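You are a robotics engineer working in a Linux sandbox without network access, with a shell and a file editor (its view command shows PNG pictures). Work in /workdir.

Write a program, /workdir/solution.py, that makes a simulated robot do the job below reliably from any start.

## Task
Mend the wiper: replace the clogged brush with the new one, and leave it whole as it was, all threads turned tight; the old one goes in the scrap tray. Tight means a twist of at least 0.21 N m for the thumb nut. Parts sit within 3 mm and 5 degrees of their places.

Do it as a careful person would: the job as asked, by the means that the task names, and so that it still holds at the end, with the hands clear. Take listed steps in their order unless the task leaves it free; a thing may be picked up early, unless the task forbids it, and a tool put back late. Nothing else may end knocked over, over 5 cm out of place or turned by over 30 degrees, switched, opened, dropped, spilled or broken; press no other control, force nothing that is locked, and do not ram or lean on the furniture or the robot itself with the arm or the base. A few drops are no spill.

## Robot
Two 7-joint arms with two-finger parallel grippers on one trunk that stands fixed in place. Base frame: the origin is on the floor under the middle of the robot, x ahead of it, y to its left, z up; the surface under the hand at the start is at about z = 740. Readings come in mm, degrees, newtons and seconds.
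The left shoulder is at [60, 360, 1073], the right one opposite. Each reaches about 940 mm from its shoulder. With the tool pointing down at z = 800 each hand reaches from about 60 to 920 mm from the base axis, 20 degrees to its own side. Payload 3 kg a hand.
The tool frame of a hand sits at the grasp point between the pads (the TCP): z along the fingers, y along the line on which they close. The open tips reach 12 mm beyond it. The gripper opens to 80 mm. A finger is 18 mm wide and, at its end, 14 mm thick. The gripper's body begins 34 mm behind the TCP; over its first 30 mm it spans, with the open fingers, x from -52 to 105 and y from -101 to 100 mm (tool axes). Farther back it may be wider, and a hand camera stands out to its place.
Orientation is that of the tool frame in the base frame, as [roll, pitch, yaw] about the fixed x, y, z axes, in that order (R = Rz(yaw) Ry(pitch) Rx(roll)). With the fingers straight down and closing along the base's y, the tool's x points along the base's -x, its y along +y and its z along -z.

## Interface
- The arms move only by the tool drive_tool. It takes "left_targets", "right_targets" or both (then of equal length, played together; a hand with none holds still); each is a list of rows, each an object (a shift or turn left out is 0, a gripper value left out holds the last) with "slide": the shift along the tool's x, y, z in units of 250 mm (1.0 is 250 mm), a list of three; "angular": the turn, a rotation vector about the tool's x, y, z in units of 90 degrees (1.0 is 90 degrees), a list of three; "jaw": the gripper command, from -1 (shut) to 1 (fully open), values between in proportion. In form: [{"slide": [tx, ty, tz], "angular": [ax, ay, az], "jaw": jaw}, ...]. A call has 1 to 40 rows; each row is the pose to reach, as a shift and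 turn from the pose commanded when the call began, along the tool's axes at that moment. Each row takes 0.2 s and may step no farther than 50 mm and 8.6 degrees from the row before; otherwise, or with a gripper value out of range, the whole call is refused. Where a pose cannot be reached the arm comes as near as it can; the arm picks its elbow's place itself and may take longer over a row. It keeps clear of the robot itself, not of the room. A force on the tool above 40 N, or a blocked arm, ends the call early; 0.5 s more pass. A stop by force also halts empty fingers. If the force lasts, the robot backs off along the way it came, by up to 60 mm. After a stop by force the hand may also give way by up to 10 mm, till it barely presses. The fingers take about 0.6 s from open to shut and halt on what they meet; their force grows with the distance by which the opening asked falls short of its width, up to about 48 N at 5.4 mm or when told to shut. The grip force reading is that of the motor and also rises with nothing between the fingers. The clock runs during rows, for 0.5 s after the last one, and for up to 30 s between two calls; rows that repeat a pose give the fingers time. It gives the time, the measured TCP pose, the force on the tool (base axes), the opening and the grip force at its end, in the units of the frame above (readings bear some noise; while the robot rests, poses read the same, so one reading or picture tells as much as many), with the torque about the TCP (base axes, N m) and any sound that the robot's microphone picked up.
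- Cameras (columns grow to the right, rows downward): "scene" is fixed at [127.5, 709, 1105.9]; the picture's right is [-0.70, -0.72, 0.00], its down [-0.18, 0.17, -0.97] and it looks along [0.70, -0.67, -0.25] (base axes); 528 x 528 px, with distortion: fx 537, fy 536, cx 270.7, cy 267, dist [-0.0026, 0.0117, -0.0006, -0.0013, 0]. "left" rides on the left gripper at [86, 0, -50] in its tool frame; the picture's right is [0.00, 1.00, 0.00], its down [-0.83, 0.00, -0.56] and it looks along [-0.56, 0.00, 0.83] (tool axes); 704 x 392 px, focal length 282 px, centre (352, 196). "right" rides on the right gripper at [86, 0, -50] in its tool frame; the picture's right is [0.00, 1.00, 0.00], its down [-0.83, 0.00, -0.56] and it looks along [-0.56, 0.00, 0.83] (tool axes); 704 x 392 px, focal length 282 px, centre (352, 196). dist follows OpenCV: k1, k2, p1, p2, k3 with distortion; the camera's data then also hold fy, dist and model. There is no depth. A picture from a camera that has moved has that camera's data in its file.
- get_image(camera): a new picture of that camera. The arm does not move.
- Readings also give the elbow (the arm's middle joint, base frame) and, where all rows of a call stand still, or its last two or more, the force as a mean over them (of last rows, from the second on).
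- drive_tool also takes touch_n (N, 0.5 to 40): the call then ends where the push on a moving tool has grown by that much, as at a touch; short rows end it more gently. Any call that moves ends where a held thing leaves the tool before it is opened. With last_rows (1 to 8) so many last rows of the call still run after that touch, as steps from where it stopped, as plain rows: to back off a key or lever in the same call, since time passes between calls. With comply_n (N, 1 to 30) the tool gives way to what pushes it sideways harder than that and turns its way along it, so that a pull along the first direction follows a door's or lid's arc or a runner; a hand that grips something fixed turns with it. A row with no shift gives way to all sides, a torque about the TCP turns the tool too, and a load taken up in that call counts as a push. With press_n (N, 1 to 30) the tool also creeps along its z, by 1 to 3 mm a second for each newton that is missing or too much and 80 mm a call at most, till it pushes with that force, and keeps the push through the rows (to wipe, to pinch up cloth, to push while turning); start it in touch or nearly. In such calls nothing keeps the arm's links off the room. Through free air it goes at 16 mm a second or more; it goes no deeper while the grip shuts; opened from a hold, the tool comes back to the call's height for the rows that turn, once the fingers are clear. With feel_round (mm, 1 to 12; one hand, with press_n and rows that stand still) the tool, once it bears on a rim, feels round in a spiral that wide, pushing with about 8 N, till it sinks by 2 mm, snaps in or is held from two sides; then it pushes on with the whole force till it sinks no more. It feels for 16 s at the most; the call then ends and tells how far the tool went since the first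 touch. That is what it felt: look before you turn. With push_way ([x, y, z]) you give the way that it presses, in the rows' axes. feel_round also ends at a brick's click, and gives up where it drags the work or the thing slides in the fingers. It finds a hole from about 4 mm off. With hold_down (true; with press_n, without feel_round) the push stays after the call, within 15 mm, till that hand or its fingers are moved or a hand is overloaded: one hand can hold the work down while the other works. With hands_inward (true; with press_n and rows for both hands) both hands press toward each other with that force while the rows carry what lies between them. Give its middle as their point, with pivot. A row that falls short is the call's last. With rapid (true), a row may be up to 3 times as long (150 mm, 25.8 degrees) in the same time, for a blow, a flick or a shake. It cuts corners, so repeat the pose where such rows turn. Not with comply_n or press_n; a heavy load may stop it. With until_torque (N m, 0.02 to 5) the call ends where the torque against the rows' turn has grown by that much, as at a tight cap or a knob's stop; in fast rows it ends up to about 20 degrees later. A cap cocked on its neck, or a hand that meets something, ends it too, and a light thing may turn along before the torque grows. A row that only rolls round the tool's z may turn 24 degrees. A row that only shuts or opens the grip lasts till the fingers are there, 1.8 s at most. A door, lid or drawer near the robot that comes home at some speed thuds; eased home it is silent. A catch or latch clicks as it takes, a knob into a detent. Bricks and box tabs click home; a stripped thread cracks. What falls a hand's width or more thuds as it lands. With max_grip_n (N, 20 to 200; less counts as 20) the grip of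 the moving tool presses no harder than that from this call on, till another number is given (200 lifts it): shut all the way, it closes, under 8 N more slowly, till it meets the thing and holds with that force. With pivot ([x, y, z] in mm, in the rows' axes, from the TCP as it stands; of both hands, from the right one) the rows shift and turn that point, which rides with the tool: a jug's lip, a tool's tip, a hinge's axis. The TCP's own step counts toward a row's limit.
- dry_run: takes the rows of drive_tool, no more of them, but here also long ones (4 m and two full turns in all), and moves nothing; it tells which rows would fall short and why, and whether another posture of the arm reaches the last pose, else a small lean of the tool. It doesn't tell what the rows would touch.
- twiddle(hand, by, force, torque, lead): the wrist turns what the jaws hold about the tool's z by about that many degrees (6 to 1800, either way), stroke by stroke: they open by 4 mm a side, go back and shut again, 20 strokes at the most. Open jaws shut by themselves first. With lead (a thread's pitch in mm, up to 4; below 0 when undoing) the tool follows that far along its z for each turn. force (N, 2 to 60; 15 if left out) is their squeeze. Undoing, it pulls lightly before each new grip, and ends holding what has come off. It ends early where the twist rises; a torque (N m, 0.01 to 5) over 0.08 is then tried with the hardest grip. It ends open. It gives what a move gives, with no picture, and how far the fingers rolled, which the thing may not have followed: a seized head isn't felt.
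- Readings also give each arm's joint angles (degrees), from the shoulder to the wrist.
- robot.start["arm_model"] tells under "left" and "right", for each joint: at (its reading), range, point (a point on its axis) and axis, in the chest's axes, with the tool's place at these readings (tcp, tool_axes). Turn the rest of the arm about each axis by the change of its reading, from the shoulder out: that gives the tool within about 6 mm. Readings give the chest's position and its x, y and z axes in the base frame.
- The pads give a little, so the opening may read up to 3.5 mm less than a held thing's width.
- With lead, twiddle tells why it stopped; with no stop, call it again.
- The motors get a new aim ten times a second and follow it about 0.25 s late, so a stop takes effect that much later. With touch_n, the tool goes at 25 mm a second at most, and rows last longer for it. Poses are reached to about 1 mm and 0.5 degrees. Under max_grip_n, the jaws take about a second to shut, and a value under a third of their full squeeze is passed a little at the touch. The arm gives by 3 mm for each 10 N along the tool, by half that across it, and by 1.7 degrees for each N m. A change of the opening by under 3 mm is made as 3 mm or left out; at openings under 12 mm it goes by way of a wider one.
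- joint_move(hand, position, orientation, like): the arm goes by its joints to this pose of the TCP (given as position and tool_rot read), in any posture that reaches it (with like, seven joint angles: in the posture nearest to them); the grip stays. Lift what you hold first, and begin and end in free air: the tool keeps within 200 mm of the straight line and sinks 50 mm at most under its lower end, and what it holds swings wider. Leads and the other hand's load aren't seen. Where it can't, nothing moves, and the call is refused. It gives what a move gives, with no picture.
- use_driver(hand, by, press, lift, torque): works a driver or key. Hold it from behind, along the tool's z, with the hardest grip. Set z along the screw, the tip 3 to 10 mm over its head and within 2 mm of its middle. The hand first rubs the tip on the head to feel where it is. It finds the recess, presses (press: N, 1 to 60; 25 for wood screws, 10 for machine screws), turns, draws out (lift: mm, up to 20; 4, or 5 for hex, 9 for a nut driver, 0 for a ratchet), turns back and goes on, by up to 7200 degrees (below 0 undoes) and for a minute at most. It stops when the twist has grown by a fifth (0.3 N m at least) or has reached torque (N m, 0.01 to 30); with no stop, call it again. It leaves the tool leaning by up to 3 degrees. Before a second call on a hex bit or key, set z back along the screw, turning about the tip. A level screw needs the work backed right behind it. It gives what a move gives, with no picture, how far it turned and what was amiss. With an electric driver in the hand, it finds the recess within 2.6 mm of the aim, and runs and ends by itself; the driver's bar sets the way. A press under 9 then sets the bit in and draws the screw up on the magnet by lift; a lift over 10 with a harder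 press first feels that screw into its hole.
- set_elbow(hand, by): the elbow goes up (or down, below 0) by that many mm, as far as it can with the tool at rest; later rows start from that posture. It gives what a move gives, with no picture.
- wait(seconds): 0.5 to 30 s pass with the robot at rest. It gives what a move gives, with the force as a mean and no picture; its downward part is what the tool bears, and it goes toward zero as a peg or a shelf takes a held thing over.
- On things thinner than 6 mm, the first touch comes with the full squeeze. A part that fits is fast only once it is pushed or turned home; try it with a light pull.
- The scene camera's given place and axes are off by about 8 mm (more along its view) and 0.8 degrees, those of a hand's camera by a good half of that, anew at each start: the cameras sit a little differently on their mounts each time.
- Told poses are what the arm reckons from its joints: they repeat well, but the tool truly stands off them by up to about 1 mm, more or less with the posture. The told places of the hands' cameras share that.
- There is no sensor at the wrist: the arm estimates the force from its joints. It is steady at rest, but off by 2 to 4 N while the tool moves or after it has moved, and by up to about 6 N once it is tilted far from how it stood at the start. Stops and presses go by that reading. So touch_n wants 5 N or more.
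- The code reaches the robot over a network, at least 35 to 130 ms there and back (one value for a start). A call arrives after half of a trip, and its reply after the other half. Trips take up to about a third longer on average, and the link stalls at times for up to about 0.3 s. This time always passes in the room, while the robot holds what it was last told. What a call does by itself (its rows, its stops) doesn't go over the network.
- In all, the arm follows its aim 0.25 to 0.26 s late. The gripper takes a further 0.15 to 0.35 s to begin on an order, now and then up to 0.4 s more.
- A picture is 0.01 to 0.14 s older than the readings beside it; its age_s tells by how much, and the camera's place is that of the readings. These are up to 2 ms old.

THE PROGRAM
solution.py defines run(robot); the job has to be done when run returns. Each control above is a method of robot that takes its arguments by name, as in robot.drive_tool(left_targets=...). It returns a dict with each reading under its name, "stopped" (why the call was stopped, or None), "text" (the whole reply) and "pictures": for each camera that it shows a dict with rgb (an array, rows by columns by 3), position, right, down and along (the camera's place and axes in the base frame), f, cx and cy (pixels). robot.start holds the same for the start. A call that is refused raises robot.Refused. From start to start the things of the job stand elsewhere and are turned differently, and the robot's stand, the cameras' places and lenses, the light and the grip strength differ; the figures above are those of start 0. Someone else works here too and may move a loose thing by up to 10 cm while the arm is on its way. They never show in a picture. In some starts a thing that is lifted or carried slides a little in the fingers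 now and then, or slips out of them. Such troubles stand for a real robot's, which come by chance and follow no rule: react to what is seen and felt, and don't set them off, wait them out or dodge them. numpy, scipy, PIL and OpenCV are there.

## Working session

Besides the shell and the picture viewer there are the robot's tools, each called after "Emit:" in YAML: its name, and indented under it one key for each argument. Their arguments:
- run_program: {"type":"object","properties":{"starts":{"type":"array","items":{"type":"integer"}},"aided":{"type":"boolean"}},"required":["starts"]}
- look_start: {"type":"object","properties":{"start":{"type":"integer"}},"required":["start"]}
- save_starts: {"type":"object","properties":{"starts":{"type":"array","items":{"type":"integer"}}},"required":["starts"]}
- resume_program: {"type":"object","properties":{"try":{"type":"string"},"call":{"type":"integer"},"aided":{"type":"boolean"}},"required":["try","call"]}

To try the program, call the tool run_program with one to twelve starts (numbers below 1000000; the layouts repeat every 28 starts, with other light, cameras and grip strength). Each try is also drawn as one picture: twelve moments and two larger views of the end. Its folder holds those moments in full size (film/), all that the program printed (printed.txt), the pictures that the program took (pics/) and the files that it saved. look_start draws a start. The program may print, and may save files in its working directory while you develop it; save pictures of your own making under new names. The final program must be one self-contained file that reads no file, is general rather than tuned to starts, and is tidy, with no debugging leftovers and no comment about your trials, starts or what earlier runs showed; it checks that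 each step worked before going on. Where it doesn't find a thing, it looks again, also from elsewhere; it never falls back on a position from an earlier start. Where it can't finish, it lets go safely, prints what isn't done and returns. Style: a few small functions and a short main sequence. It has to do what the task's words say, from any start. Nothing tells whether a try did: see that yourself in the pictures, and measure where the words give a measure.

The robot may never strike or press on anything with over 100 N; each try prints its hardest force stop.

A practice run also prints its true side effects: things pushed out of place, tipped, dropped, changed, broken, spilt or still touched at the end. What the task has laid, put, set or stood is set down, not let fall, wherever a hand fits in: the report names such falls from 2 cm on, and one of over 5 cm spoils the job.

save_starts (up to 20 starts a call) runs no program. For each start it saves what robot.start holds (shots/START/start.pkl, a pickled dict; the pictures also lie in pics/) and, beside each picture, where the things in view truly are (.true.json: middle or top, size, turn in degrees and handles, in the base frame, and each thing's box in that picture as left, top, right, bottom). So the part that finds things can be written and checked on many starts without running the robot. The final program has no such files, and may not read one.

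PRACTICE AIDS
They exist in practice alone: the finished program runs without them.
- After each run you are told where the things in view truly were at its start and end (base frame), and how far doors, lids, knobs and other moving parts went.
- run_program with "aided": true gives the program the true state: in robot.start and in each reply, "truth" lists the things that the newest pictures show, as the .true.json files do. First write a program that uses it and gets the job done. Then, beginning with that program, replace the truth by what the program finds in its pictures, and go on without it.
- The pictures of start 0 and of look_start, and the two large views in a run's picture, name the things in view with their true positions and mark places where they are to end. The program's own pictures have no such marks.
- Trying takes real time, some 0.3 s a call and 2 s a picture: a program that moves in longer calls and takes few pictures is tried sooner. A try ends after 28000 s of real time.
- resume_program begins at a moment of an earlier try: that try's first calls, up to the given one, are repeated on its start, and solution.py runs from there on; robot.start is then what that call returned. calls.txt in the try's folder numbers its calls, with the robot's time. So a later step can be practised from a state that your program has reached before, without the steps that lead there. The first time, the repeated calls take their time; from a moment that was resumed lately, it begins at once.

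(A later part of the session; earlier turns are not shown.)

View /tmp/a.png

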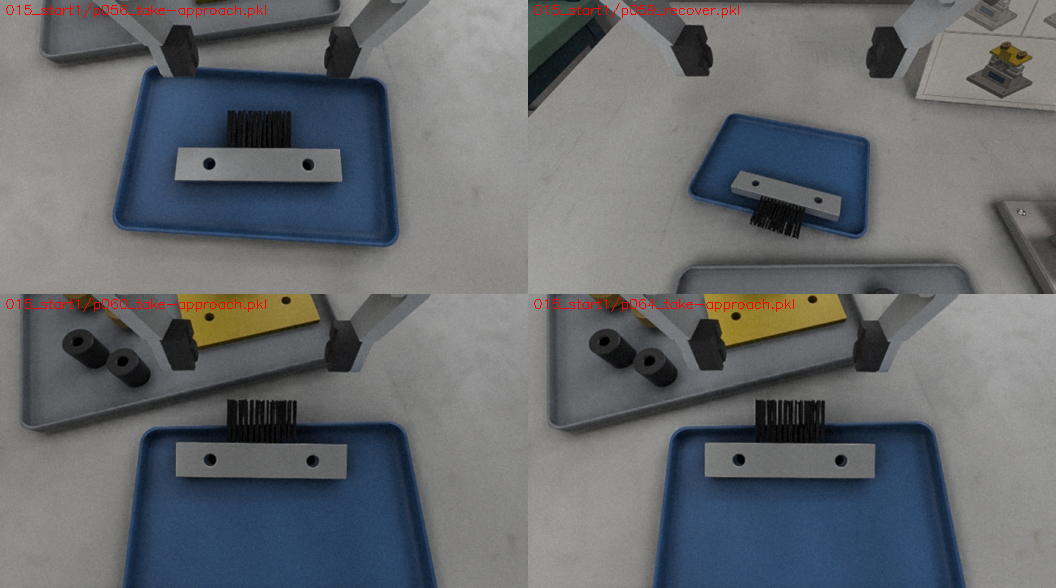

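```bash
cd /workdir/dev && cat vis.py
```

```text
"""Replaces the wiper's clogged brush, guided by the two hand cameras.

Every thing is a small model of boxes and rods whose edges are laid on the pictures.
Lengths are in mm and angles in degrees; places are 4 x 4 frames.
"""
import itertools
from collections import namedtuple
from dataclasses import dataclass

import cv2
import numpy as np
from numpy.linalg import inv, norm
from scipy.ndimage import gaussian_filter1d
from scipy.spatial import cKDTree
from scipy.spatial.transform import Rotation


# ---------------------------------------------------------------- frames and solids

def nudge(six):
    """The frames for rows of x, y, z, yaw, pitch and roll."""
    six = np.asarray(six, float)
    frames = np.tile(np.eye(4), six.shape[:-1] + (1, 1))
    frames[..., :3, :3] = Rotation.from_euler("ZYX", six[..., 3:], degrees=True).as_matrix()
    frames[..., :3, 3] = six[..., :3]
    return frames


def pose(x=0, y=0, z=0, yaw=0, pitch=0, roll=0):
    return nudge([x, y, z, yaw, pitch, roll])


def up(height):
    return pose(z=height)


def apart(one, other):
    return norm(one[..., :3, 3] - other[..., :3, 3], axis=-1)


def carry(frames, points):
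    return points @ frames[..., :3, :3].swapaxes(-1, -2) + frames[..., None, :3, 3]


def heading(frame):
    return np.degrees(np.arctan2(-frame[0, 1], frame[1, 1]))


def grid(ranges, steps):
    axes = [np.arange(-int(r / s), int(r / s) + 1) * s for r, s in zip(ranges, steps)]
    return np.stack(np.meshgrid(*axes), -1).reshape(-1, len(axes))


Solid = namedtuple("Solid", "round middle half drawn")


def box(x, y, z, drawn=True):
    """A box between pairs of bounds; a single number makes it flat along that axis."""
    bounds = np.array([np.broadcast_to(pair, 2) for pair in (x, y, z)], float)
    return Solid(False, bounds.mean(1), np.ptp(bounds, axis=1) / 2, drawn)


def rod(radius, z, y=0):
    return box((-radius, radius), (y - radius, y + radius), z)._replace(round=True)


def moved(solids, by):
    return [solid._replace(middle=solid.middle + by) for solid in solids]


def outline(solid, eye, gap):
    """Points on a solid's edges, their directions, and how many of their two faces look toward eye."""
    half, eye, rows, lines = solid.half, eye - solid.middle, [], []
    signs = [(1, -1) if extent else (1,) for extent in half]
    if solid.round:
        angle = np.linspace(0, 2 * np.pi, int(3 * np.pi * half[0] / gap), endpoint=False)
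        out = np.c_[np.cos(angle), np.sin(angle), 0 * angle]
        for level in signs[2]:
            faces = 1 * (out @ eye > half[0]) + (level * eye[2] > half[2])
            rows.append(np.c_[(out + [0, 0, level]) * half, np.cross([0, 0, 1], out), faces])
        aside = np.arccos(half[0] / max(norm(eye[:2]), half[0]))
        for angle in np.arctan2(eye[1], eye[0]) + np.array([aside, -aside]):
            lines.append((half * [np.cos(angle), np.sin(angle), 0], 2, 1))
    else:
        for axis in range(3):
            for corner in itertools.product(*signs[:axis], (0,), *signs[axis + 1:]):
                lines.append((half * corner, axis, np.sum(eye * corner > half)))
    for middle, axis, faces in lines:
        count = int(2 * half[axis] / gap)
        way = np.tile(np.eye(3)[axis], (count, 1))
        along = (np.arange(count) + 0.5 - count / 2) * gap
        rows.append(np.c_[middle + way * along[:, None], way, [faces] * count])
    rows = np.vstack(rows)
    return rows[:, :3] + solid.middle, rows[:, 3:6], rows[:, 6] if half.all() else np.ones(len(rows))


def hides(solid, eye, points):
    """Which of the points the solid covers, seen from eye."""
    half = np.maximum(solid.half - 0.1, 0)
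    start, ray = points - solid.middle, eye - points + 1e-9
    ends = np.sort([(-half - start) / ray, (half - start) / ray], axis=0)
    enter, leave = ends[0].max(1), ends[1].min(1)
    if solid.round:
        flat = (ray[:, :2] ** 2).sum(1)
        nearest = -(start[:, :2] * ray[:, :2]).sum(1) / flat
        chord = np.sqrt(np.maximum(nearest ** 2 - ((start[:, :2] ** 2).sum(1) - half[0] ** 2) / flat, 0))
        enter, leave = np.maximum(enter, nearest - chord), np.minimum(leave, nearest + chord)
    return np.maximum(enter, 0) < np.minimum(leave, 1)


def outlines(solids, eye, gap):
    """The outlines of a thing's solids, less what the thing itself hides from eye."""
    points, ways, faces = map(np.concatenate, zip(*[outline(s, eye, gap) for s in solids if s.drawn]))
    keep = (faces > 0) & ~np.any([hides(solid, eye, points) for solid in solids], axis=0)
    return points[keep], ways[keep], faces[keep]


# ---------------------------------------------------------------- shapes
# The wiper's frame is under its middle, with x to its back. A part's frame is on its underside,
# on the axis of its bore or midway between its two holes.

STUD, TIP = 36, 124
BODY = [box((-58.9, 58.9), (-84.4, 84.4), 13.6), box((-21.2, 21.2), (-59.4, 59.4), 49.5),
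        box(-22.5, (-35, 35), (23.1, 41.1)), box((-21, 21), (-59, 59), (0, 49), drawn=False),
        box((-11.9, 11.9), (-59.8, 59.8), (50, 58)), box((12, 55.3), (-13, 13), 54.5),
        box((-11.9, 11.9), (-59.8, 59.8), (58, 70)), rod(3.8, (50, 122), STUD), rod(3.8, (50, 122), -STUD)]
BRUSH = [box((-11.9, 11.9), (-59.8, 59.8), (0, 12)), rod(4.5, 12, STUD), rod(4.5, 12, -STUD),
         box((-45, -12), (-27, 27), (0, 12.5), drawn=False)]
SLEEVE = [rod(11.9, (0.5, 19.5)), rod(4.4, 19)]
GUARD = [box((-34, 27.9), (-60, 60), (0, 4.5)), box((-34, -29.5), (-19.8, 19.8), (4.5, 25.5)),
         rod(4.5, 4.5, STUD), rod(4.5, 4.5, -STUD)]
NUT = [rod(13.6, (6.1, 15.9)), rod(7.4, (0.3, 6.1)), rod(5.3, 15.9), rod(4.2, 14.9)]
PARTS_TRAY = [box((-73.5, 73.5), (-133.5, 133.5), 12)]
SCRAP_TRAY = [box((-63.5, 63.5), (-98.5, 98.5), 30)]
SPARES_TRAY = [box((-63.5, 63.5), (-98.5, 98.5), 14)]
PADS = [box(x, side * np.array(y), z) for side in (1, -1)
        for x, y, z in ((9, (41, 49), 9.95), (-9, (41, 49), -5.05), (9, 49.45, (-5, 9)))]

# Bounds on red, green over red and blue over red, against the picture's median colour.
YELLOW, BROWN = ((0.4, 0.72, 0), (3, 1.05, 0.8)), ((0.15, 0.7, 0.2), (0.8, 1, 0.8))
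BLACK, GREY = ((0, 0.85, 0.85), (0.65, 1.3, 1.5)), ((0.25, 0.8, 0.75), (2.5, 1.25, 1.45))
RED, BLUE = ((0.5, 0, 0), (2, 0.65, 0.65)), ((0, 1.1, 1.5), (0.9, 4, 7))


def fingers(width):
    """Boxes round the two fingers, in the tool's frame."""
    return [box((-10, 10), side * (width / 2 + np.array(y)), z) for side in (1, -1)
            for y, z in (((1, 17), (-13, 13)), ((4, 32), (-30, -2)), ((12, 70), (-60, -15)))]


# ---------------------------------------------------------------- seeing

STANDING = [5, 5, 1, 3, 0.01, 0.01]


class View:
    """A hand camera's picture. Pixels and directions in it are complex numbers."""

    def __init__(self, picture, tool, mount, width):
        self.image = np.asarray(picture["rgb"], np.float32)
        self.focal, self.centre = picture["f"], complex(picture["cx"], picture["cy"])
        self.tool, self.camera, self.fingers = tool, tool @ mount, [(fingers(width), tool)]
        soft = cv2.GaussianBlur(self.image, (0, 0), 1.0)
        self.tint = (soft + 1) / np.median(soft + 1, axis=(0, 1))
        self.tint[..., 1:] /= self.tint[..., :1]
        shade = np.log(soft + 30)
        slope = cv2.Sobel(shade, -1, 1, 0) + 1j * cv2.Sobel(shade, -1, 0, 1)
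        twice = (slope ** 2).sum(2)
        field = cv2.GaussianBlur(np.dstack([twice.real, twice.imag, (abs(slope) ** 2).sum(2)]), (0, 0), 1.0)
        self.grain = (field[..., 0] + 1j * field[..., 1]) / (field[..., 2] + 0.08)

    def pixels(self, places, points):
        seen = carry(inv(self.camera) @ places, points)
        return (seen[..., 0] + 1j * seen[..., 1]) / np.maximum(seen[..., 2], 1) * self.focal + self.centre

    def project(self, places, points, ways):
        """The pixels of edge points, and the edges' normals there in pixels per mm."""
        at = self.pixels(places, points)
        return at, 1j * (self.pixels(places, points + ways) - at) + 1e-9

    def read(self, layer, at):
        """A layer's values at these pixels, and which of them lie in the picture."""
        row, column = np.rint(at.imag).astype(int), np.rint(at.real).astype(int)
        rows, columns = np.clip(row, 3, layer.shape[0] - 4), np.clip(column, 3, layer.shape[1] - 4)
        return layer[rows, columns], (rows == row) & (columns == column)

    def shows(self, place, points, covers):
        """Which points lie in the picture with none of the covers (solids and their place) in front."""
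        free = self.read(self.grain, self.pixels(place, points))[1]
        for solids, cover in covers:
            eye = (inv(cover) @ self.camera)[:3, 3]
            for solid in solids:
                free[free] = ~hides(solid, eye, carry(inv(cover) @ place, points[free]))
        return free

    def edges(self, solids, place, covers):
        """The points and directions of those edges of a thing that show, each well apart from the next."""
        eye = (inv(place) @ self.camera)[:3, 3]
        gap = np.clip(norm(eye - solids[0].middle) / 70, 1.5, 4)
        points, ways, faces = outlines(solids, eye, gap)
        at, normals = self.project(place, points, ways)
        keep = self.shows(place, points, covers) & (abs(normals) * gap > 1)
        points, ways, faces, at, normals = (a[keep] for a in (points, ways, faces, at, normals / abs(normals)))
        a, b = cKDTree(np.c_[at.real, at.imag]).query_pairs(4.5, output_type="ndarray").T
        twins = (abs((normals[a] / normals[b]).real) > 0.9) & (abs(((at[a] - at[b]) / normals[a]).real) > 0.6)
        doubtful = np.r_[a[twins & (faces[a] >= faces[b])], b[twins & (faces[b] >= faces[a])]]
        return np.delete(points, doubtful, 0), np.delete(ways, doubtful, 0)

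    def match(self, places, points, ways):
        """For each place, how well these edges lie on edges of the picture (0 to 1)."""
        every, scores = 1 + len(points) // 200, []
        for some in np.array_split(places, 1 + len(places) // 2000):
            at, normals = self.project(some, points[::every], ways[::every])
            grain, inside = self.read(self.grain, at)
            scores.append(((grain * normals.conj() / normals).real * inside).sum(1) / (at.shape[1] + 5))
        return np.concatenate(scores)

    def score(self, solids, place, covers):
        return self.match(place[None], *self.edges(solids, place, covers))[0]

    def snap(self, at, normals, reach):
        """The sharpest step or line of colour near each pixel, along its normal, and how clear it is."""
        if not len(at):
            return at, np.zeros(0)
        steps, profile = np.arange(-reach - 3, reach + 3.1, 0.5), 0
        for aside in (-1.5j, -0.5j, 0.5j, 1.5j):
            taps = (at[:, None] + (steps + aside) * normals[:, None]).astype(np.complex64)
            profile += cv2.remap(self.image, np.dstack([taps.real, taps.imag]), None, cv2.INTER_CUBIC,
                                 borderMode=cv2.BORDER_REPLICATE) / 4
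        light = profile ** 2 / (2 * profile.mean((1, 2), keepdims=True) + 10)
        slope, curve = (gaussian_filter1d(light, 1.6, axis=1, order=k, truncate=6)[:, 5:-5] for k in (1, 2))
        energy = 2 * np.sqrt((slope ** 2 + 2.8 * curve ** 2).sum(2))
        before, here, after, steps = energy[:, :-2], energy[:, 1:-1], energy[:, 2:], steps[6:-6]
        peaks = np.sqrt(here) * ((here > before) & (here >= after)) * np.exp(-0.7 * (steps / reach) ** 2)
        best = np.arange(len(at)), peaks.argmax(1)
        bend = np.maximum(2 * here[best] - before[best] - after[best], 1e-3)
        offset = steps[best[1]] + np.clip(0.25 * (after[best] - before[best]) / bend, -0.5, 0.5)
        return at + offset * normals, (peaks[best] > 0) * here[best] ** 2 / (here[best] ** 2 + 36)


def fit(sights, start, slack, reaches=(4, 3, 2, 2)):
    """The parameters x that lay edges best on pictures; sights(x) lists view, solids, place and covers."""
    x, pull = np.array(start, float), 1 / np.square(slack)

    def misses(x):
        return np.concatenate([clear * ((view.pixels(place, points) - found) / normals).real
                               for (view, _, place, _), (points, normals, found, clear) in zip(sights(x), seen)])

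    for reach in reaches:
        seen = []
        for view, solids, place, covers in sights(x):
            points, ways = view.edges(solids, place, covers)
            at, normals = view.project(place, points, ways)
            seen.append((points, normals / abs(normals), *view.snap(at, normals / abs(normals), reach)))
        base, change = misses(x), np.zeros(len(x))
        slopes = np.array([misses(x + step) - base for step in np.eye(len(x)) / 100]) * 100
        for _ in range(8):
            trusted = slopes / (1 + ((base + change @ slopes) * 3.5 / reach) ** 2)
            change = np.linalg.solve(trusted @ slopes.T + np.diag(pull), pull * (start - x) - trusted @ base)
        x += change
    return x


def settle(view, solids, place, about, ranges, slack, covers):
    """Seeks a thing near place by shifts and turns in the frame about; gives its place and how well it fits."""
    rest = inv(about) @ place
    step = norm(carry(place, solids[0].middle) - view.camera[:3, 3]) / 130
    trials = grid(ranges, [step] * 3 + [1.5 * step] * 3)
    start = trials[view.match(about @ nudge(trials) @ rest, *view.edges(solids, place, covers)).argmax()]
    place = about @ nudge(fit(lambda x: [(view, solids, about @ nudge(x) @ rest, covers)], start, slack)) @ rest
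    return place, view.score(solids, place, covers)


def search(view, thing, around, radius, covers):
    """The likeliest places, with their scores, of a thing that stands level within radius of a point."""
    step = norm(around - view.camera[:3, 3]) / 100
    spots = around + thing.mark + grid([radius, radius, 0], [step] * 3)
    tint = view.read(view.tint, view.pixels(np.eye(4), spots))[0]
    spots = spots[(thing.colour[0] < tint).all(1) & (tint < thing.colour[1]).all(1)]
    spots = spots[view.shows(np.eye(4), spots, covers)]
    if not len(spots):
        return []
    turns = nudge(grid([0, 0, 0, thing.turn, 0, 0], [3] * 6)) @ inv(pose(*thing.mark))
    trials = (nudge(np.c_[spots, 0 * spots])[:, None] @ turns).reshape(-1, 4, 4)
    points, ways, _ = outlines(thing.solids, np.array([0, 0, 2000]), 1.5 + thing.solids[0].half[1] / 10)
    scores, found = view.match(trials, points[ways[:, 2] == 0], ways[ways[:, 2] == 0]), []
    while len(found) < 5 and scores.max() > 0.2:
        start = trials[scores.argmax()]
        place, score = settle(view, thing.solids, start, start, [step, step, 0, 3, 0, 0], STANDING, covers)
        found.append((place, min(score, scores.max() + 0.1)))
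        scores[apart(trials, start) < 3 * step] = 0
    return found


def pad_mount(view):
    """The camera's mount that puts the wide open pads where the picture shows them."""
    tool, _ = settle(view, PADS, view.tool, view.camera, [14, 14, 20, 0, 0, 0], [5, 5, 8, 0.01, 0.01, 0.01], [])
    return inv(tool) @ view.camera


def refine_mount(views, mount, solids, place):
    """The camera's mount under which views of one thing from several sides agree, and the worst of their scores."""
    def sights(x):
        for view in views:
            view.camera = view.tool @ nudge(x[4:]) @ mount
        return [(view, solids, place @ pose(*x[:4]), view.fingers) for view in views]

    x = fit(sights, np.zeros(10), [5, 5, 3, 3, 1, 1, 0.01, 0.7, 0.7, 0.7], (6, 5, 4, 3, 2, 2, 2))
    return nudge(x[4:]) @ mount, min(view.score(*sight) for view, *sight in sights(x))
```

```bash
cd /workdir/dev && cat arm.py && cat dbg.py && cat mk.sh lg.sh
```

```text
# ---------------------------------------------------------------- moving

TABLE, TRAVEL = 740, 915
DOWN = pose(pitch=180)


class Mishap(Exception):
    """A step did not work."""


def row(step, jaw=None):
    turn = Rotation.from_matrix(step[:3, :3]).as_rotvec(degrees=True)
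    result = {"slide": (step[:3, 3] / 250).tolist(), "angular": (turn / 90).tolist()}
    return result if jaw is None else {**result, "jaw": jaw / 40 - 1}


def told_camera(picture):
    frame = pose(*picture["position"])
    frame[:3, :3] = Rotation.from_matrix(np.transpose([picture[n] for n in ("right", "down", "along")])).as_matrix()
    return frame


def vantage(point, distance, yaw):
    """The tool frame from which the camera looks down on a point."""
    return pose(*point, yaw) @ pose(86 - 0.5 * distance, 0, 0.87 * distance - 50) @ DOWN


class Hand:
    """One arm with its gripper and camera; load is the part that it holds, and grip that part's place in the tool."""

    def __init__(self, robot, side):
        self.robot, self.side, self.sign = robot, side, 1 if side == "left" else -1
        self.load = self.grip = None
        self.read(robot.start)
        self.mount = inv(self.tool) @ told_camera(robot.start["pictures"][side])
        self.told_mounts = [self.mount]

    def read(self, reply):
        roll, pitch, yaw = reply[self.side + "_tool_rot"]
        self.tool = pose(*reply[self.side + "_position"], yaw, pitch, roll)
        self.width, stopped = reply[self.side + "_grip_width"], reply["stopped"] or ""
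        if self.load:
            self.load.place = self.tool @ self.grip
            if self.width < self.load.width / 2 or "left the tool" in stopped:
                name, self.load = self.load.name, None
                raise Mishap(f"the {name} slipped out of the fingers")
        return stopped

    def call(self, control, **arguments):
        try:
            return self.read(getattr(self.robot, control)(**arguments))
        except self.robot.Refused as refusal:
            raise Mishap(f"the {self.side} arm refused a move ({refusal})")

    def drive(self, rows, **options):
        """Plays rows and tells whether a touch that was asked for ended them; any other stop is a mishap."""
        stopped = self.call("drive_tool", **{self.side + "_targets": rows}, **options)
        if stopped and not options:
            raise Mishap(f"the {self.side} arm was stopped ({stopped})")
        return bool(stopped)

    def wind(self, frame):
        """The frame's heading, within the range that the wrist turns through."""
        return (heading(frame) + 180 + 60 * self.sign) % 360 - 180 - 60 * self.sign

    def go(self, target, jaw=None, step=45, **options):
        """Moves in a straight line; tells whether a touch ended the move."""
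        start, first, last = self.tool, self.wind(self.tool), self.wind(target)
        leans = [(pose(yaw=-yaw) @ frame)[:3, :3] for yaw, frame in ((first, start), (last, target))]
        lean = Rotation.from_matrix(leans[1] @ leans[0].T).as_rotvec()
        count = int(max(apart(start, target) / step, (abs(last - first) + np.degrees(norm(lean))) / 8)) + 1
        path = []
        for share in np.linspace(0, 1, count + 1):
            path.append(pose(*(start + share * (target - start))[:3, 3], first + share * (last - first)))
            path[-1][:3, :3] = path[-1][:3, :3] @ Rotation.from_rotvec(share * lean).as_matrix() @ leans[0]
        return any(self.drive([row(inv(path[begin]) @ frame, jaw) for frame in path[begin + 1:begin + 21]], **options)
                   for begin in range(0, count, 20))

    def ease(self, target, force=10):
        """Moves slowly; tells whether something was in the way."""
        return self.go(target, step=10, touch_n=force)

    def fly(self, target, jaw=None):
        """Moves to target by way of a height that clears all that stands on the bench."""
        if self.tool[2, 3] < TRAVEL - 10:
            self.go(up(TRAVEL - self.tool[2, 3]) @ self.tool)
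        if target[2, 3] < TRAVEL - 10:
            self.go(up(TRAVEL - target[2, 3]) @ target, jaw)
        self.go(target, jaw)

    def park(self):
        rest = pose(520, 440 * self.sign, 1000) @ DOWN
        if apart(self.tool, rest) > 20:
            self.fly(rest)

    def set_jaw(self, width):
        self.load = None
        self.drive([row(np.eye(4), width)] * 2)

    def stretch(self, frame):
        """How far the arm has to reach for a tool frame; beyond 719 it falls short."""
        wrist = carry(frame, np.array([[0, 0, -207]]))[0] - [60, 360 * self.sign, 1073]
        along = wrist @ frame[:3, 2]
        return np.hypot(norm(wrist - along * frame[:3, 2]) - 88, along)

    def look(self):
        """A picture taken at rest. The camera's told place also gives the steadiest reading of the tool."""
        self.call("wait", seconds=0.5)
        picture = self.robot.get_image(camera=self.side)["pictures"][self.side]
        self.told_mounts.append(inv(self.tool) @ told_camera(picture))
        self.tool = told_camera(picture) @ inv(np.mean(self.told_mounts, axis=0))
        return View(picture, self.tool, self.mount, self.width)

    def look_from(self, frame, jaw=80):
        """A picture from a tool frame, or from as near to it as the arm reaches."""
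        for _ in range(100):
            if self.stretch(frame) > 700:
                frame = pose(*([60, 360 * self.sign] - frame[:2, 3]) / 200) @ frame
        self.fly(frame, None if self.load else jaw)
        return self.look()


# ======== development logging ========
import builtins, pickle, time, sys, traceback
np.set_printoptions(suppress=True, precision=2, linewidth=200)
_LOG = open("log.txt", "w", buffering=1)
_S = dict(n=0, t=0, tag='', truth=None, cpu=0)
def log(*a): builtins.print('%4.0f' % _S['t'], *a, file=_LOG)
def print(*a): log('PRINT', *a); builtins.print('%.0f' % _S['t'], *[str(x)[:160] for x in a])
def six(P): return np.r_[P[:3, 3], Rotation.from_matrix(P[:3, :3]).as_euler('ZYX', degrees=True)]
def _stack(): return '>'.join(f.name for f in traceback.extract_stack()[:-2] if f.name in vars(Job) and f.name not in ('persist','remove','install'))
_read = Hand.read
def read(self, reply):
    _S['t'] = reply['time_s']; self.reply = reply
    extra = [l[:110] for l in reply['text'].split('\n') if not l.startswith(('left_', 'right_', 'chest', 'time_s', 'left joints', 'right joints', 'stops so far'))] if _S['t'] else []
    if extra: log('   >>', extra, 'F', reply[self.side + '_force'], 'at', reply[self.side + '_position'], 'w', reply[self.side + '_grip_width'])
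    return _read(self, reply)
Hand.read = read
_go = Hand.go
def go(self, target, *a, **k):
    r = _go(self, target, *a, **k); e = six(inv(target) @ self.tool)
    if not r and (norm(e[:3]) > 2.5 or norm(e[3:]) > 1.2 or k.get('touch_n')): log('   go', _stack(), target[:3, 3], 'off', e, 'F', self.reply[self.side + '_force'], 'str %.0f' % self.stretch(target))
    return r
Hand.go = go
_View = View.__init__
def vinit(self, picture, tool, mount, width):
    _View(self, picture, tool, mount, width); _S['n'] += 1; self.n = _S['n']
    tag = _stack().replace('>', '-')
    pickle.dump(dict(pic=picture, tool=tool, mount=mount, width=width, truth=_S['truth'], side=_S['job'].hand.side), open('p%03d_%s.pkl' % (self.n, tag), 'wb'))
View.__init__ = vinit
_settle = settle
def settle(*a):
    r = _settle(*a); _S['sc'] = r[1]; return r
def _true(name, P):
    T = _S['truth']
    if not T: return ''
    T = T['things'] if isinstance(T, dict) else T
    n = {'wiper': 'wiper block', 'new brush': 'brush'}.get(name, name)
    c = [pose(*t['centre'], t['yaw'] + 90) @ pose(*{'wiper block': (0, 0, -62), 'brush': (15.5, 0, -6), 'clogged brush': (15.5, 0, -6), 'finger guard': (3, 0, -13), 'thumb nut': (0, 0, -8), 'spacer sleeve': (0, 0, -10), 'parts tray': (0, 0, -6), 'scrap tray': (0, 0, -15), 'spares tray': (0, 0, -7)}[n]) for t in T if t['name'] == n]
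    return 'err %s' % (P - min(c, key=lambda Q: apart(P, Q)))[:3, 3].round(1) if c else ''
_adopt = Job.adopt
def adopt(self, thing, found, least):
    r = _adopt(self, thing, found, least)
    log('#%d' % _S['n'], _stack(), thing.name, 'OK' if r else 'no', np.array(sorted([f[1] for f in found])[::-1][:3]), *((six(thing.place)[:4], _true(thing.name, thing.place)) if r else ()))
    return r
Job.adopt = adopt
_gauge = Job.gauge
def gauge(self, part, view, *a):
    r = _gauge(self, part, view, *a)
    log('#%d' % _S['n'], '  gauge', part.name, '%.2f' % _S['sc'], r and '%.2f' % part.height, 'tcp', (inv(self.on_stud(part, 0)) @ view.tool)[:3, 3])
    return r
Job.gauge = gauge
_grip = Job.check_grip
def check_grip(self, view):
    try: _grip(self, view)
    finally:
        p = self.hand.load
        log('#%d' % _S['n'], _stack(), 'grip', p.name, '%.2f' % _S['sc'], six(self.hand.grip @ p.grasp), 'rel', six(inv(self.on_stud(p, 0)) @ p.place) if 'put_on' in _stack() else '', 'F', self.hand.reply[self.hand.side + '_force'])
Job.check_grip = check_grip
_bring = Job.persist
def bring(self, step, part):
    log('=====', step.__name__, part.name, part.stud); return _bring(self, step, part)
Job.persist = bring
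_cal = Job.calibrate
def calibrate(self, hand):
    _cal(self, hand); log('mount', hand.side, six(inv(np.mean(hand.told_mounts, 0)) @ hand.mount))
Job.calibrate = calibrate
_init = Job.__init__
def init(self, robot):
    _init(self, robot); _S['job'] = self
Job.__init__ = init
class _Robot:
    def __init__(self, robot): self._r = robot
    def __getattr__(self, name): return getattr(self._r, name)
    def get_image(self, **k):
        r = self._r.get_image(**k); _S['truth'] = r.get('truth'); return r
_run = run
def run(robot):
    try: _run(_Robot(robot))
    except Exception: log(traceback.format_exc()); raise
    log('END cpu %.0f' % time.process_time())
#!/bin/bash
cd /workdir/dev
if [ "$1" = final ]; then cat vis.py arm.py job.py > ../solution.py; else cat vis.py arm.py job.py dbg.py > ../solution.py; fi
python -m py_compile ../solution.py && wc -l ../solution.py
#!/bin/bash
# lg.sh run from to [max]
sed -n "/$2/,/$3/p" runs/$1/log.txt | sed -E "s/ +/ /g; s/\[ /[/g; s/\['stopped in row [0-9]+ \((l|r)[a-z]+ hand\): the force on the tool changed by as much as was asked.*\] F/TOUCH F/; s/>track>sight//; s/[a-z_]+>//g; s/(thumb|spacer|finger) //; s/stopped: the twist at the wrist rose to the torque asked for/TORQUE/; s/\.([0-9])[0-9]/.\1/g4; s/ rel F/ F/; s/'//g" | cut -c1-170 | head -${4:-60}
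```

```bash
cd /workdir/dev && cat job.py
```

```text
# ---------------------------------------------------------------- the job

FLOOR = 4
NUT_REST, THREAD = 114.1, 1.25
STROKE, STROKE_RISE = 110, 0.38


@dataclass(eq=False)
class Thing:
    """Something to be found: mark is a point on it that has its colour, turn how far it may be turned either way."""
    name: str
    solids: list
    colour: tuple
    mark: tuple
    turn: float
    place: np.ndarray = None


@dataclass(eq=False)
class Part(Thing):
    """A part of the wiper. Its seat, and its height while it is on the studs, count from the wiper's foot."""
    grasp: np.ndarray = None
    width: float = 0
    seat: float = 0
    stud: float = 0
    tray: Thing = None
    spot: tuple = (0, 0)
    height: float = None

    def laid(self):
        return self.tray.place @ pose(*self.spot, FLOOR)


def brush(name, colour, tray):
    grasp = pose(-29.5, 0, 15.3, pitch=-20) @ pose(yaw=180) @ DOWN
    return Part(name, BRUSH, colour, (-28, 0, 11), 180, None, grasp, 49.5, 70, 0, tray, (15, 0))


def sleeve(stud, tray, spot):
    return Part("spacer sleeve", SLEEVE, BLACK, (8, 0, 20), 0, None, up(15) @ DOWN, 23.2, 82.1, stud, tray, spot)


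def guard(tray, spot):
    grasp = pose(-31.5, 0, 21, roll=-12) @ pose(yaw=90) @ DOWN
    return Part("finger guard", GUARD, YELLOW, (10, 0, 4.5), 180, None, grasp, 4.5, 102.2, 0, tray, spot)


def nut(stud, tray, spot):
    return Part("thumb nut", NUT, YELLOW, (9.5, 0, 16), 0, None, up(14.5) @ DOWN, 27, 106.8, stud, tray, spot)


class Job:
    def __init__(self, robot):
        self.hands = [Hand(robot, "left"), Hand(robot, "right")]
        self.hand = self.hands[0]
        self.trays = tray, scrap, spares = (Thing("parts tray", PARTS_TRAY, GREY, (0, 0, FLOOR), 30),
                                            Thing("scrap tray", SCRAP_TRAY, RED, (0, 0, FLOOR), 90),
                                            Thing("spares tray", SPARES_TRAY, BLUE, (-45, 70, FLOOR), 90))
        self.old, self.new = brush("clogged brush", BROWN, scrap), brush("new brush", BLACK, spares)
        self.sleeves = [sleeve(STUD, tray, (45, -45)), sleeve(-STUD, tray, (15, -80))]
        self.guard = guard(tray, (5, 62))
        self.nuts = [nut(STUD, tray, (-15, -45)), nut(-STUD, tray, (-45, -80))]
        self.parts = [self.new, self.old, *self.sleeves, self.guard, *self.nuts]
        for part in self.parts[1:]:
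            part.height = part.seat
        self.wiper = Thing("wiper", self.stack(), GREY, (-45, 60, 14), 30)

    # ---- finding things

    def stack(self, without=None):
        """The solids of the wiper with the parts that are on it."""
        return BODY + [solid for part in self.parts if part.height and part is not without
                       for solid in moved(part.solids, (0, part.stud, part.height))]

    def on_stud(self, part, height):
        return self.wiper.place @ pose(0, part.stud, height)

    def covers(self, view, thing):
        held = [(self.hand.load.solids, view.tool @ self.hand.grip)] if self.hand.load else []
        return view.fingers + held + ([] if thing is self.wiper else [(self.stack(thing), self.wiper.place)])

    def survey(self):
        """Finds the wiper, the trays and the new brush, from above both halves of the bench."""
        found = {thing: [] for thing in (self.wiper, self.new, *self.trays)}
        for yaw in (0, 25, -25):
            for hand in self.hands:
                middle = np.array([750, 190 * hand.sign, TABLE])
                view = hand.look_from(vantage(middle, 450, yaw * hand.sign))
                view.camera = view.tool @ pad_mount(view)
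                for thing, places in found.items():
                    places += search(view, thing, middle + [0, 0, FLOOR * (thing is self.new)], 330, view.fingers)
            missing = [thing.name for thing, places in found.items() if not self.adopt(thing, places, 0.5)]
            if not missing:
                return
        raise Mishap("not found: " + ", ".join(missing))

    def adopt(self, thing, found, least):
        """Takes the best of the places found for a thing, other than its twin's, if that one is good enough."""
        twins = [part.place for part in self.parts if part.name == thing.name and part is not thing and not part.height]
        found = [(place, score) for place, score in found if all(apart(place, twin) > 15 for twin in twins)]
        place, score = max(found, key=lambda pair: pair[1], default=(None, 0))
        if score > least:
            thing.place = place
        return score > least

    def calibrate(self, hand):
        """Measures how a camera sits on its hand, from the pads and from the wiper seen from several sides."""
        looks = pose(-70, 0, 220), pose(z=170, yaw=60), pose(z=170, yaw=-60), pose(-60, 0, 170, pitch=-30), up(170)
        self.use(hand)
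        for _ in range(3):
            views = [hand.look_from(self.wiper.place @ look @ DOWN) for look in looks]
            hand.mount = np.median([pad_mount(view) for view in views], axis=0)
            views[0].camera = views[0].tool @ hand.mount
            self.track(self.wiper, views[0])
            hand.mount, score = refine_mount(views, hand.mount, self.stack(), self.wiper.place)
            if score > 0.45:
                return
        raise Mishap(f"the {hand.side} camera's pictures of the wiper do not agree")

    def sight(self, thing, view, levels=()):
        """Measures the place of a free-standing thing anew; tells whether the view shows it."""
        self.wiper.solids, covers = self.stack(), self.covers(view, thing)
        found = [settle(view, thing.solids, thing.place, thing.place, [5, 5, 0, 3, 0, 0], STANDING, covers)]
        if self.adopt(thing, found, 0.55 if thing is self.wiper else 0.65):
            return True
        for level in levels or [thing.place[2, 3]]:
            found += search(view, thing, np.r_[thing.place[:2, 3], level], 130, covers)
        return self.adopt(thing, found, 0.42)

    def track(self, thing, view):
        """Tells whether a thing is where it was. If it is not, it is found, from elsewhere if need be."""
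        before = thing.place
        if self.sight(thing, view):
            return apart(before, thing.place) < 8 and abs(heading(inv(before) @ thing.place)) < 6
        for yaw in (0, 50, -50):
            if self.sight(thing, self.hand.look_from(vantage(before[:3, 3], 330, yaw))):
                return False
        raise Mishap(f"the {thing.name} is not to be seen")

    def gauge(self, part, view, about, spread=4):
        """Measures how high a part stands on its stud; tells whether it is there."""
        start = self.on_stud(part, about)
        place, score = settle(view, part.solids, start, start, [0, 0, spread, 0, 0, 0], [0.3, 0.3, 5, 0.3, 0.5, 0.5],
                              self.covers(view, part))
        if score > 0.4:
            part.place, part.height = place, (inv(self.wiper.place) @ place)[2, 3]
        return score > 0.4

    def recover(self, part):
        """Finds a part that got away: on its stud, or else on the bench, the wiper's foot or the wiper's top."""
        part.height, foot = None, self.wiper.place[2, 3]
        below = np.r_[part.place[:2, 3], foot]
        part.place = pose(*below + [0, 0, FLOOR], heading(part.place))
        self.track(self.wiper, self.hand.look_from(self.wiper.place @ pose(-40, part.stud, 190) @ DOWN))
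        if self.gauge(part, self.hand.look(), (part.seat + TIP) / 2, (TIP - part.seat) / 2 + 1):
            return
        for distance, yaw in ((270, 0), (270, 60), (270, -60), (450, 0), (270, 180)):
            view = self.hand.look_from(vantage(below, distance, yaw))
            if self.sight(part, view, [foot + FLOOR / 2, foot + 14, foot + part.seat]):
                return
        raise Mishap(f"the {part.name} is not to be seen")

    def check_grip(self, view):
        """Measures how the held part sits in the fingers."""
        hand = self.hand
        place, score = settle(view, hand.load.solids, view.tool @ hand.grip, view.tool, [12, 0, 12, 0, 10, 0],
                              [5, 0.3, 5, 0.5, 5, 0.5], view.fingers)
        if score < 0.35:
            raise Mishap(f"the {hand.load.name} does not sit well in the fingers")
        hand.grip, hand.load.place = inv(view.tool) @ place, place

    # ---- handling parts

    def use(self, hand):
        self.hand = hand
        self.hands[hand is self.hands[0]].park()

    def approach(self, part):
        """Brings the open hand above a part and measures where the part is."""
        for _ in range(4):
            if part.height:
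                view = self.hand.look_from(self.on_stud(part, TIP + 15) @ part.grasp, part.width + 16)
                if self.track(self.wiper, view):
                    if not self.gauge(part, view, part.height):
                        raise Mishap(f"the {part.name} is not on its stud")
                    return
            else:
                view = self.hand.look_from(up(70) @ part.place @ part.grasp @ pose(-15), part.width + 16)
                if self.track(part, view):
                    return
        raise Mishap(f"the {part.name} is not where it seemed to be")

    def take(self, part, goal):
        """Grips a part and lifts it clear, with the hand that best reaches both it and the goal."""
        places = goal, self.on_stud(part, part.height) if part.height else part.place
        hand = min(self.hands, key=lambda hand: max(hand.stretch(place @ part.grasp) for place in places))
        self.use(hand)
        self.approach(part)
        if part.height and part in self.nuts:
            self.unscrew(part)
        grasp = (self.on_stud(part, part.height) if part.height else part.place) @ part.grasp
        hand.go(up(0 if apart(hand.tool, grasp) < 10 else 25) @ grasp)
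        if hand.ease(grasp):
            if apart(hand.tool, grasp) > 5:
                raise Mishap(f"something is in the way of the fingers at the {part.name}")
            hand.go(up(1.5) @ hand.tool)
        hand.set_jaw(0)
        if abs(hand.width - part.width) > 2.5:
            raise Mishap(f"the fingers missed the {part.name}")
        rise, grasp = TIP + 8 - part.height if part.height else 20, hand.tool
        hand.load, hand.grip, part.height = part, inv(part.grasp), None
        if hand.ease(up(rise) @ grasp, 14):
            hand.ease(grasp)
            hand.set_jaw(part.width + 16)
            raise Mishap(f"the {part.name} does not come off")

    def lay(self, part):
        """Sets the held part down in its tray."""
        hand, tray = self.hand, part.tray
        for _ in range(3):
            view = hand.look_from(up(130) @ part.laid() @ part.grasp)
            self.check_grip(view)
            if self.track(tray, view):
                break
        goal = up(self.wiper.place[2, 3] - tray.place[2, 3]) @ part.laid()
        hand.go(up(30) @ goal @ inv(hand.grip))
        self.check_grip(hand.look())
        hand.ease(up(-0.7) @ goal @ inv(hand.grip), 8)
        if apart(part.place, goal) > 16:
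            raise Mishap(f"something lies under the {part.name}")
        hand.set_jaw(part.width + 16)
        hand.go(up(70) @ hand.tool)
        self.track(part, hand.look())
        if (abs(inv(tray.place) @ part.place)[:2, 3] > tray.solids[0].half[:2] - 10).any():
            raise Mishap(f"the {part.name} is not in the {tray.name}")

    def hover(self, part):
        """Holds the part just above the studs, in line with them as nearly as the arm can."""
        hand, aside = self.hand, pose(x=0 if part.stud else -40)
        for _ in range(3):
            view = hand.look_from(self.on_stud(part, TIP + 22) @ part.grasp @ aside)
            self.check_grip(view)
            if self.track(self.wiper, view):
                break
        for _ in range(5):
            hand.go(self.on_stud(part, TIP + 4) @ inv(hand.grip), step=20)
            view = hand.look()
            self.check_grip(view)
            if part.stud:
                self.sight(self.wiper, view)
            if norm((inv(self.on_stud(part, TIP)) @ part.place)[:2, 3]) < 0.35:
                return

    def put_on(self, part, rest):
        """Slides the held part down the studs to the height rest, trying a little to each side where it catches."""
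        hand = self.hand
        self.hover(part)
        for x, y in ((0, 0), (0.8, 0), (-0.8, 0), (0, 0.8), (0, -0.8), (1, 1), (-1, -1), (1, -1), (-1, 1)):
            hand.ease(up(rest - 1 - (inv(self.wiper.place) @ part.place)[2, 3]) @ hand.tool, 12)
            self.check_grip(hand.look())
            height = (inv(self.wiper.place) @ part.place)[2, 3]
            if height < rest + 2:
                break
            hand.go(self.on_stud(part, height + 2) @ pose(x, y) @ inv(hand.grip))
        else:
            raise Mishap(f"the {part.name} does not go down the stud")
        hand.set_jaw(part.width + 16)
        part.height = rest

    # ---- turning nuts

    def centre(self, nut, yaw):
        """Puts the open fingers round a nut. The yaws used keep them clear of the guard's tab."""
        self.hand.go(self.on_stud(nut, nut.height) @ pose(yaw=yaw + 30 * np.sign(nut.stud)) @ nut.grasp, step=15)

    def check_nut(self, nut):
        view = self.hand.look()
        if not (self.track(self.wiper, view) and self.gauge(nut, view, nut.height)):
            self.approach(nut)

    def spin(self, nut, strokes):
        """Turns a nut by strokes of the wrist; below 0 undoes it."""
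        rolls = np.sign(strokes) * np.linspace(0, STROKE, 6)
        rows = [row(pose(yaw=roll), 0) for roll in rolls] + [row(pose(yaw=r), nut.width + 10) for r in rolls[::-1]]
        self.centre(nut, rolls[-1] / 2)
        self.hand.drive(rows * abs(strokes))
        self.check_nut(nut)

    def unscrew(self, nut):
        """Undoes a nut till it rises no more."""
        for _ in range(14):
            before = nut.height
            self.spin(nut, -3)
            if before > NUT_REST - 0.8 and nut.height - before < 0.6:
                return

    def screw(self, nut):
        """Runs a nut down and tightens it, till it twice withstands a twist well above what counts as tight."""
        for _ in range(14):
            strokes = min(3, int((nut.height - nut.seat - 0.2) / STROKE_RISE))
            if strokes > 0:
                self.spin(nut, strokes)
        firm = 0
        for torque in [0.4] * 6 + [0.33] * 4 + [0.28] * 4:
            self.centre(nut, 45)
            stopped = self.hand.call("twiddle", hand=self.hand.side, by=60, force=60, torque=torque, lead=THREAD)
            self.check_nut(nut)
            firm = firm + 1 if "torque asked for" in stopped and nut.height < nut.seat + 0.7 else 0
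            if firm == 2:
                return
        raise Mishap("the thumb nut does not get tight")

    # ---- the steps

    def remove(self, part):
        self.take(part, part.laid())
        self.lay(part)

    def install(self, part):
        rest = NUT_REST if part in self.nuts else part.seat
        if not part.height or part.height > rest + 1.5:
            self.take(part, self.on_stud(part, rest))
            self.put_on(part, rest)
        self.approach(part)
        if part.height > rest + 1.5:
            raise Mishap(f"the {part.name} is not down on its seat")
        if part in self.nuts:
            self.screw(part)

    def persist(self, step, part):
        """Does a step; after a mishap it finds the part and starts the step over."""
        for attempt in range(5):
            try:
                if attempt:
                    self.let_go()
                    self.recover(part)
                return step(part)
            except Mishap as mishap:
                print(f"Trouble: {mishap}.")
        raise Mishap("it failed five times")

    def let_go(self):
        """Empties the hand, setting down what it holds."""
        if self.hand.load:
            self.lay(self.hand.load)
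        if self.hand.width < 75:
            self.hand.set_jaw(self.hand.width + 10)


def run(robot):
    job = Job(robot)
    steps = [(f"take off the {part.name}", job.persist, job.remove, part)
             for part in (*job.nuts, job.guard, *job.sleeves, job.old)]
    steps += [(f"put on the {part.name}", job.persist, job.install, part)
              for part in (job.new, *job.sleeves, job.guard, *job.nuts)]
    steps = [("find the things", job.survey)] + [("check a camera", job.calibrate, h) for h in job.hands[::-1]] + steps
    try:
        while steps:
            steps[0][1](*steps[0][2:])
            steps.pop(0)
        print("The wiper is mended.")
    except Mishap as mishap:
        print(f"Stopped: {mishap}. Not done: " + "; ".join(step[0] for step in steps) + ".")
    try:
        job.let_go()
        job.hand.park()
    except Mishap as mishap:
        print(f"The hand could not be taken clear: {mishap}.")
```

```bash
cd /workdir && ls runs | tail -30; dev/lg.sh 015_0 "===== install thumb nut 36" "END" 90
```

```text
006_start0
006_start1
007_start0
007_start2
007_start20
007_start23
007_start6
007_start8
008_start0
009_start0
009_start1
009_start12
009_start19
009_start2
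009_start20
009_start23
009_start3
009_start6
009_start8
010_start1
011_start1
012_start1
013_start1
014_start1
015_start0
015_start1
015_start12
015_start19
015_start20
015_start6sed: can't read runs/015_0/log.txt: No such file or directory
```

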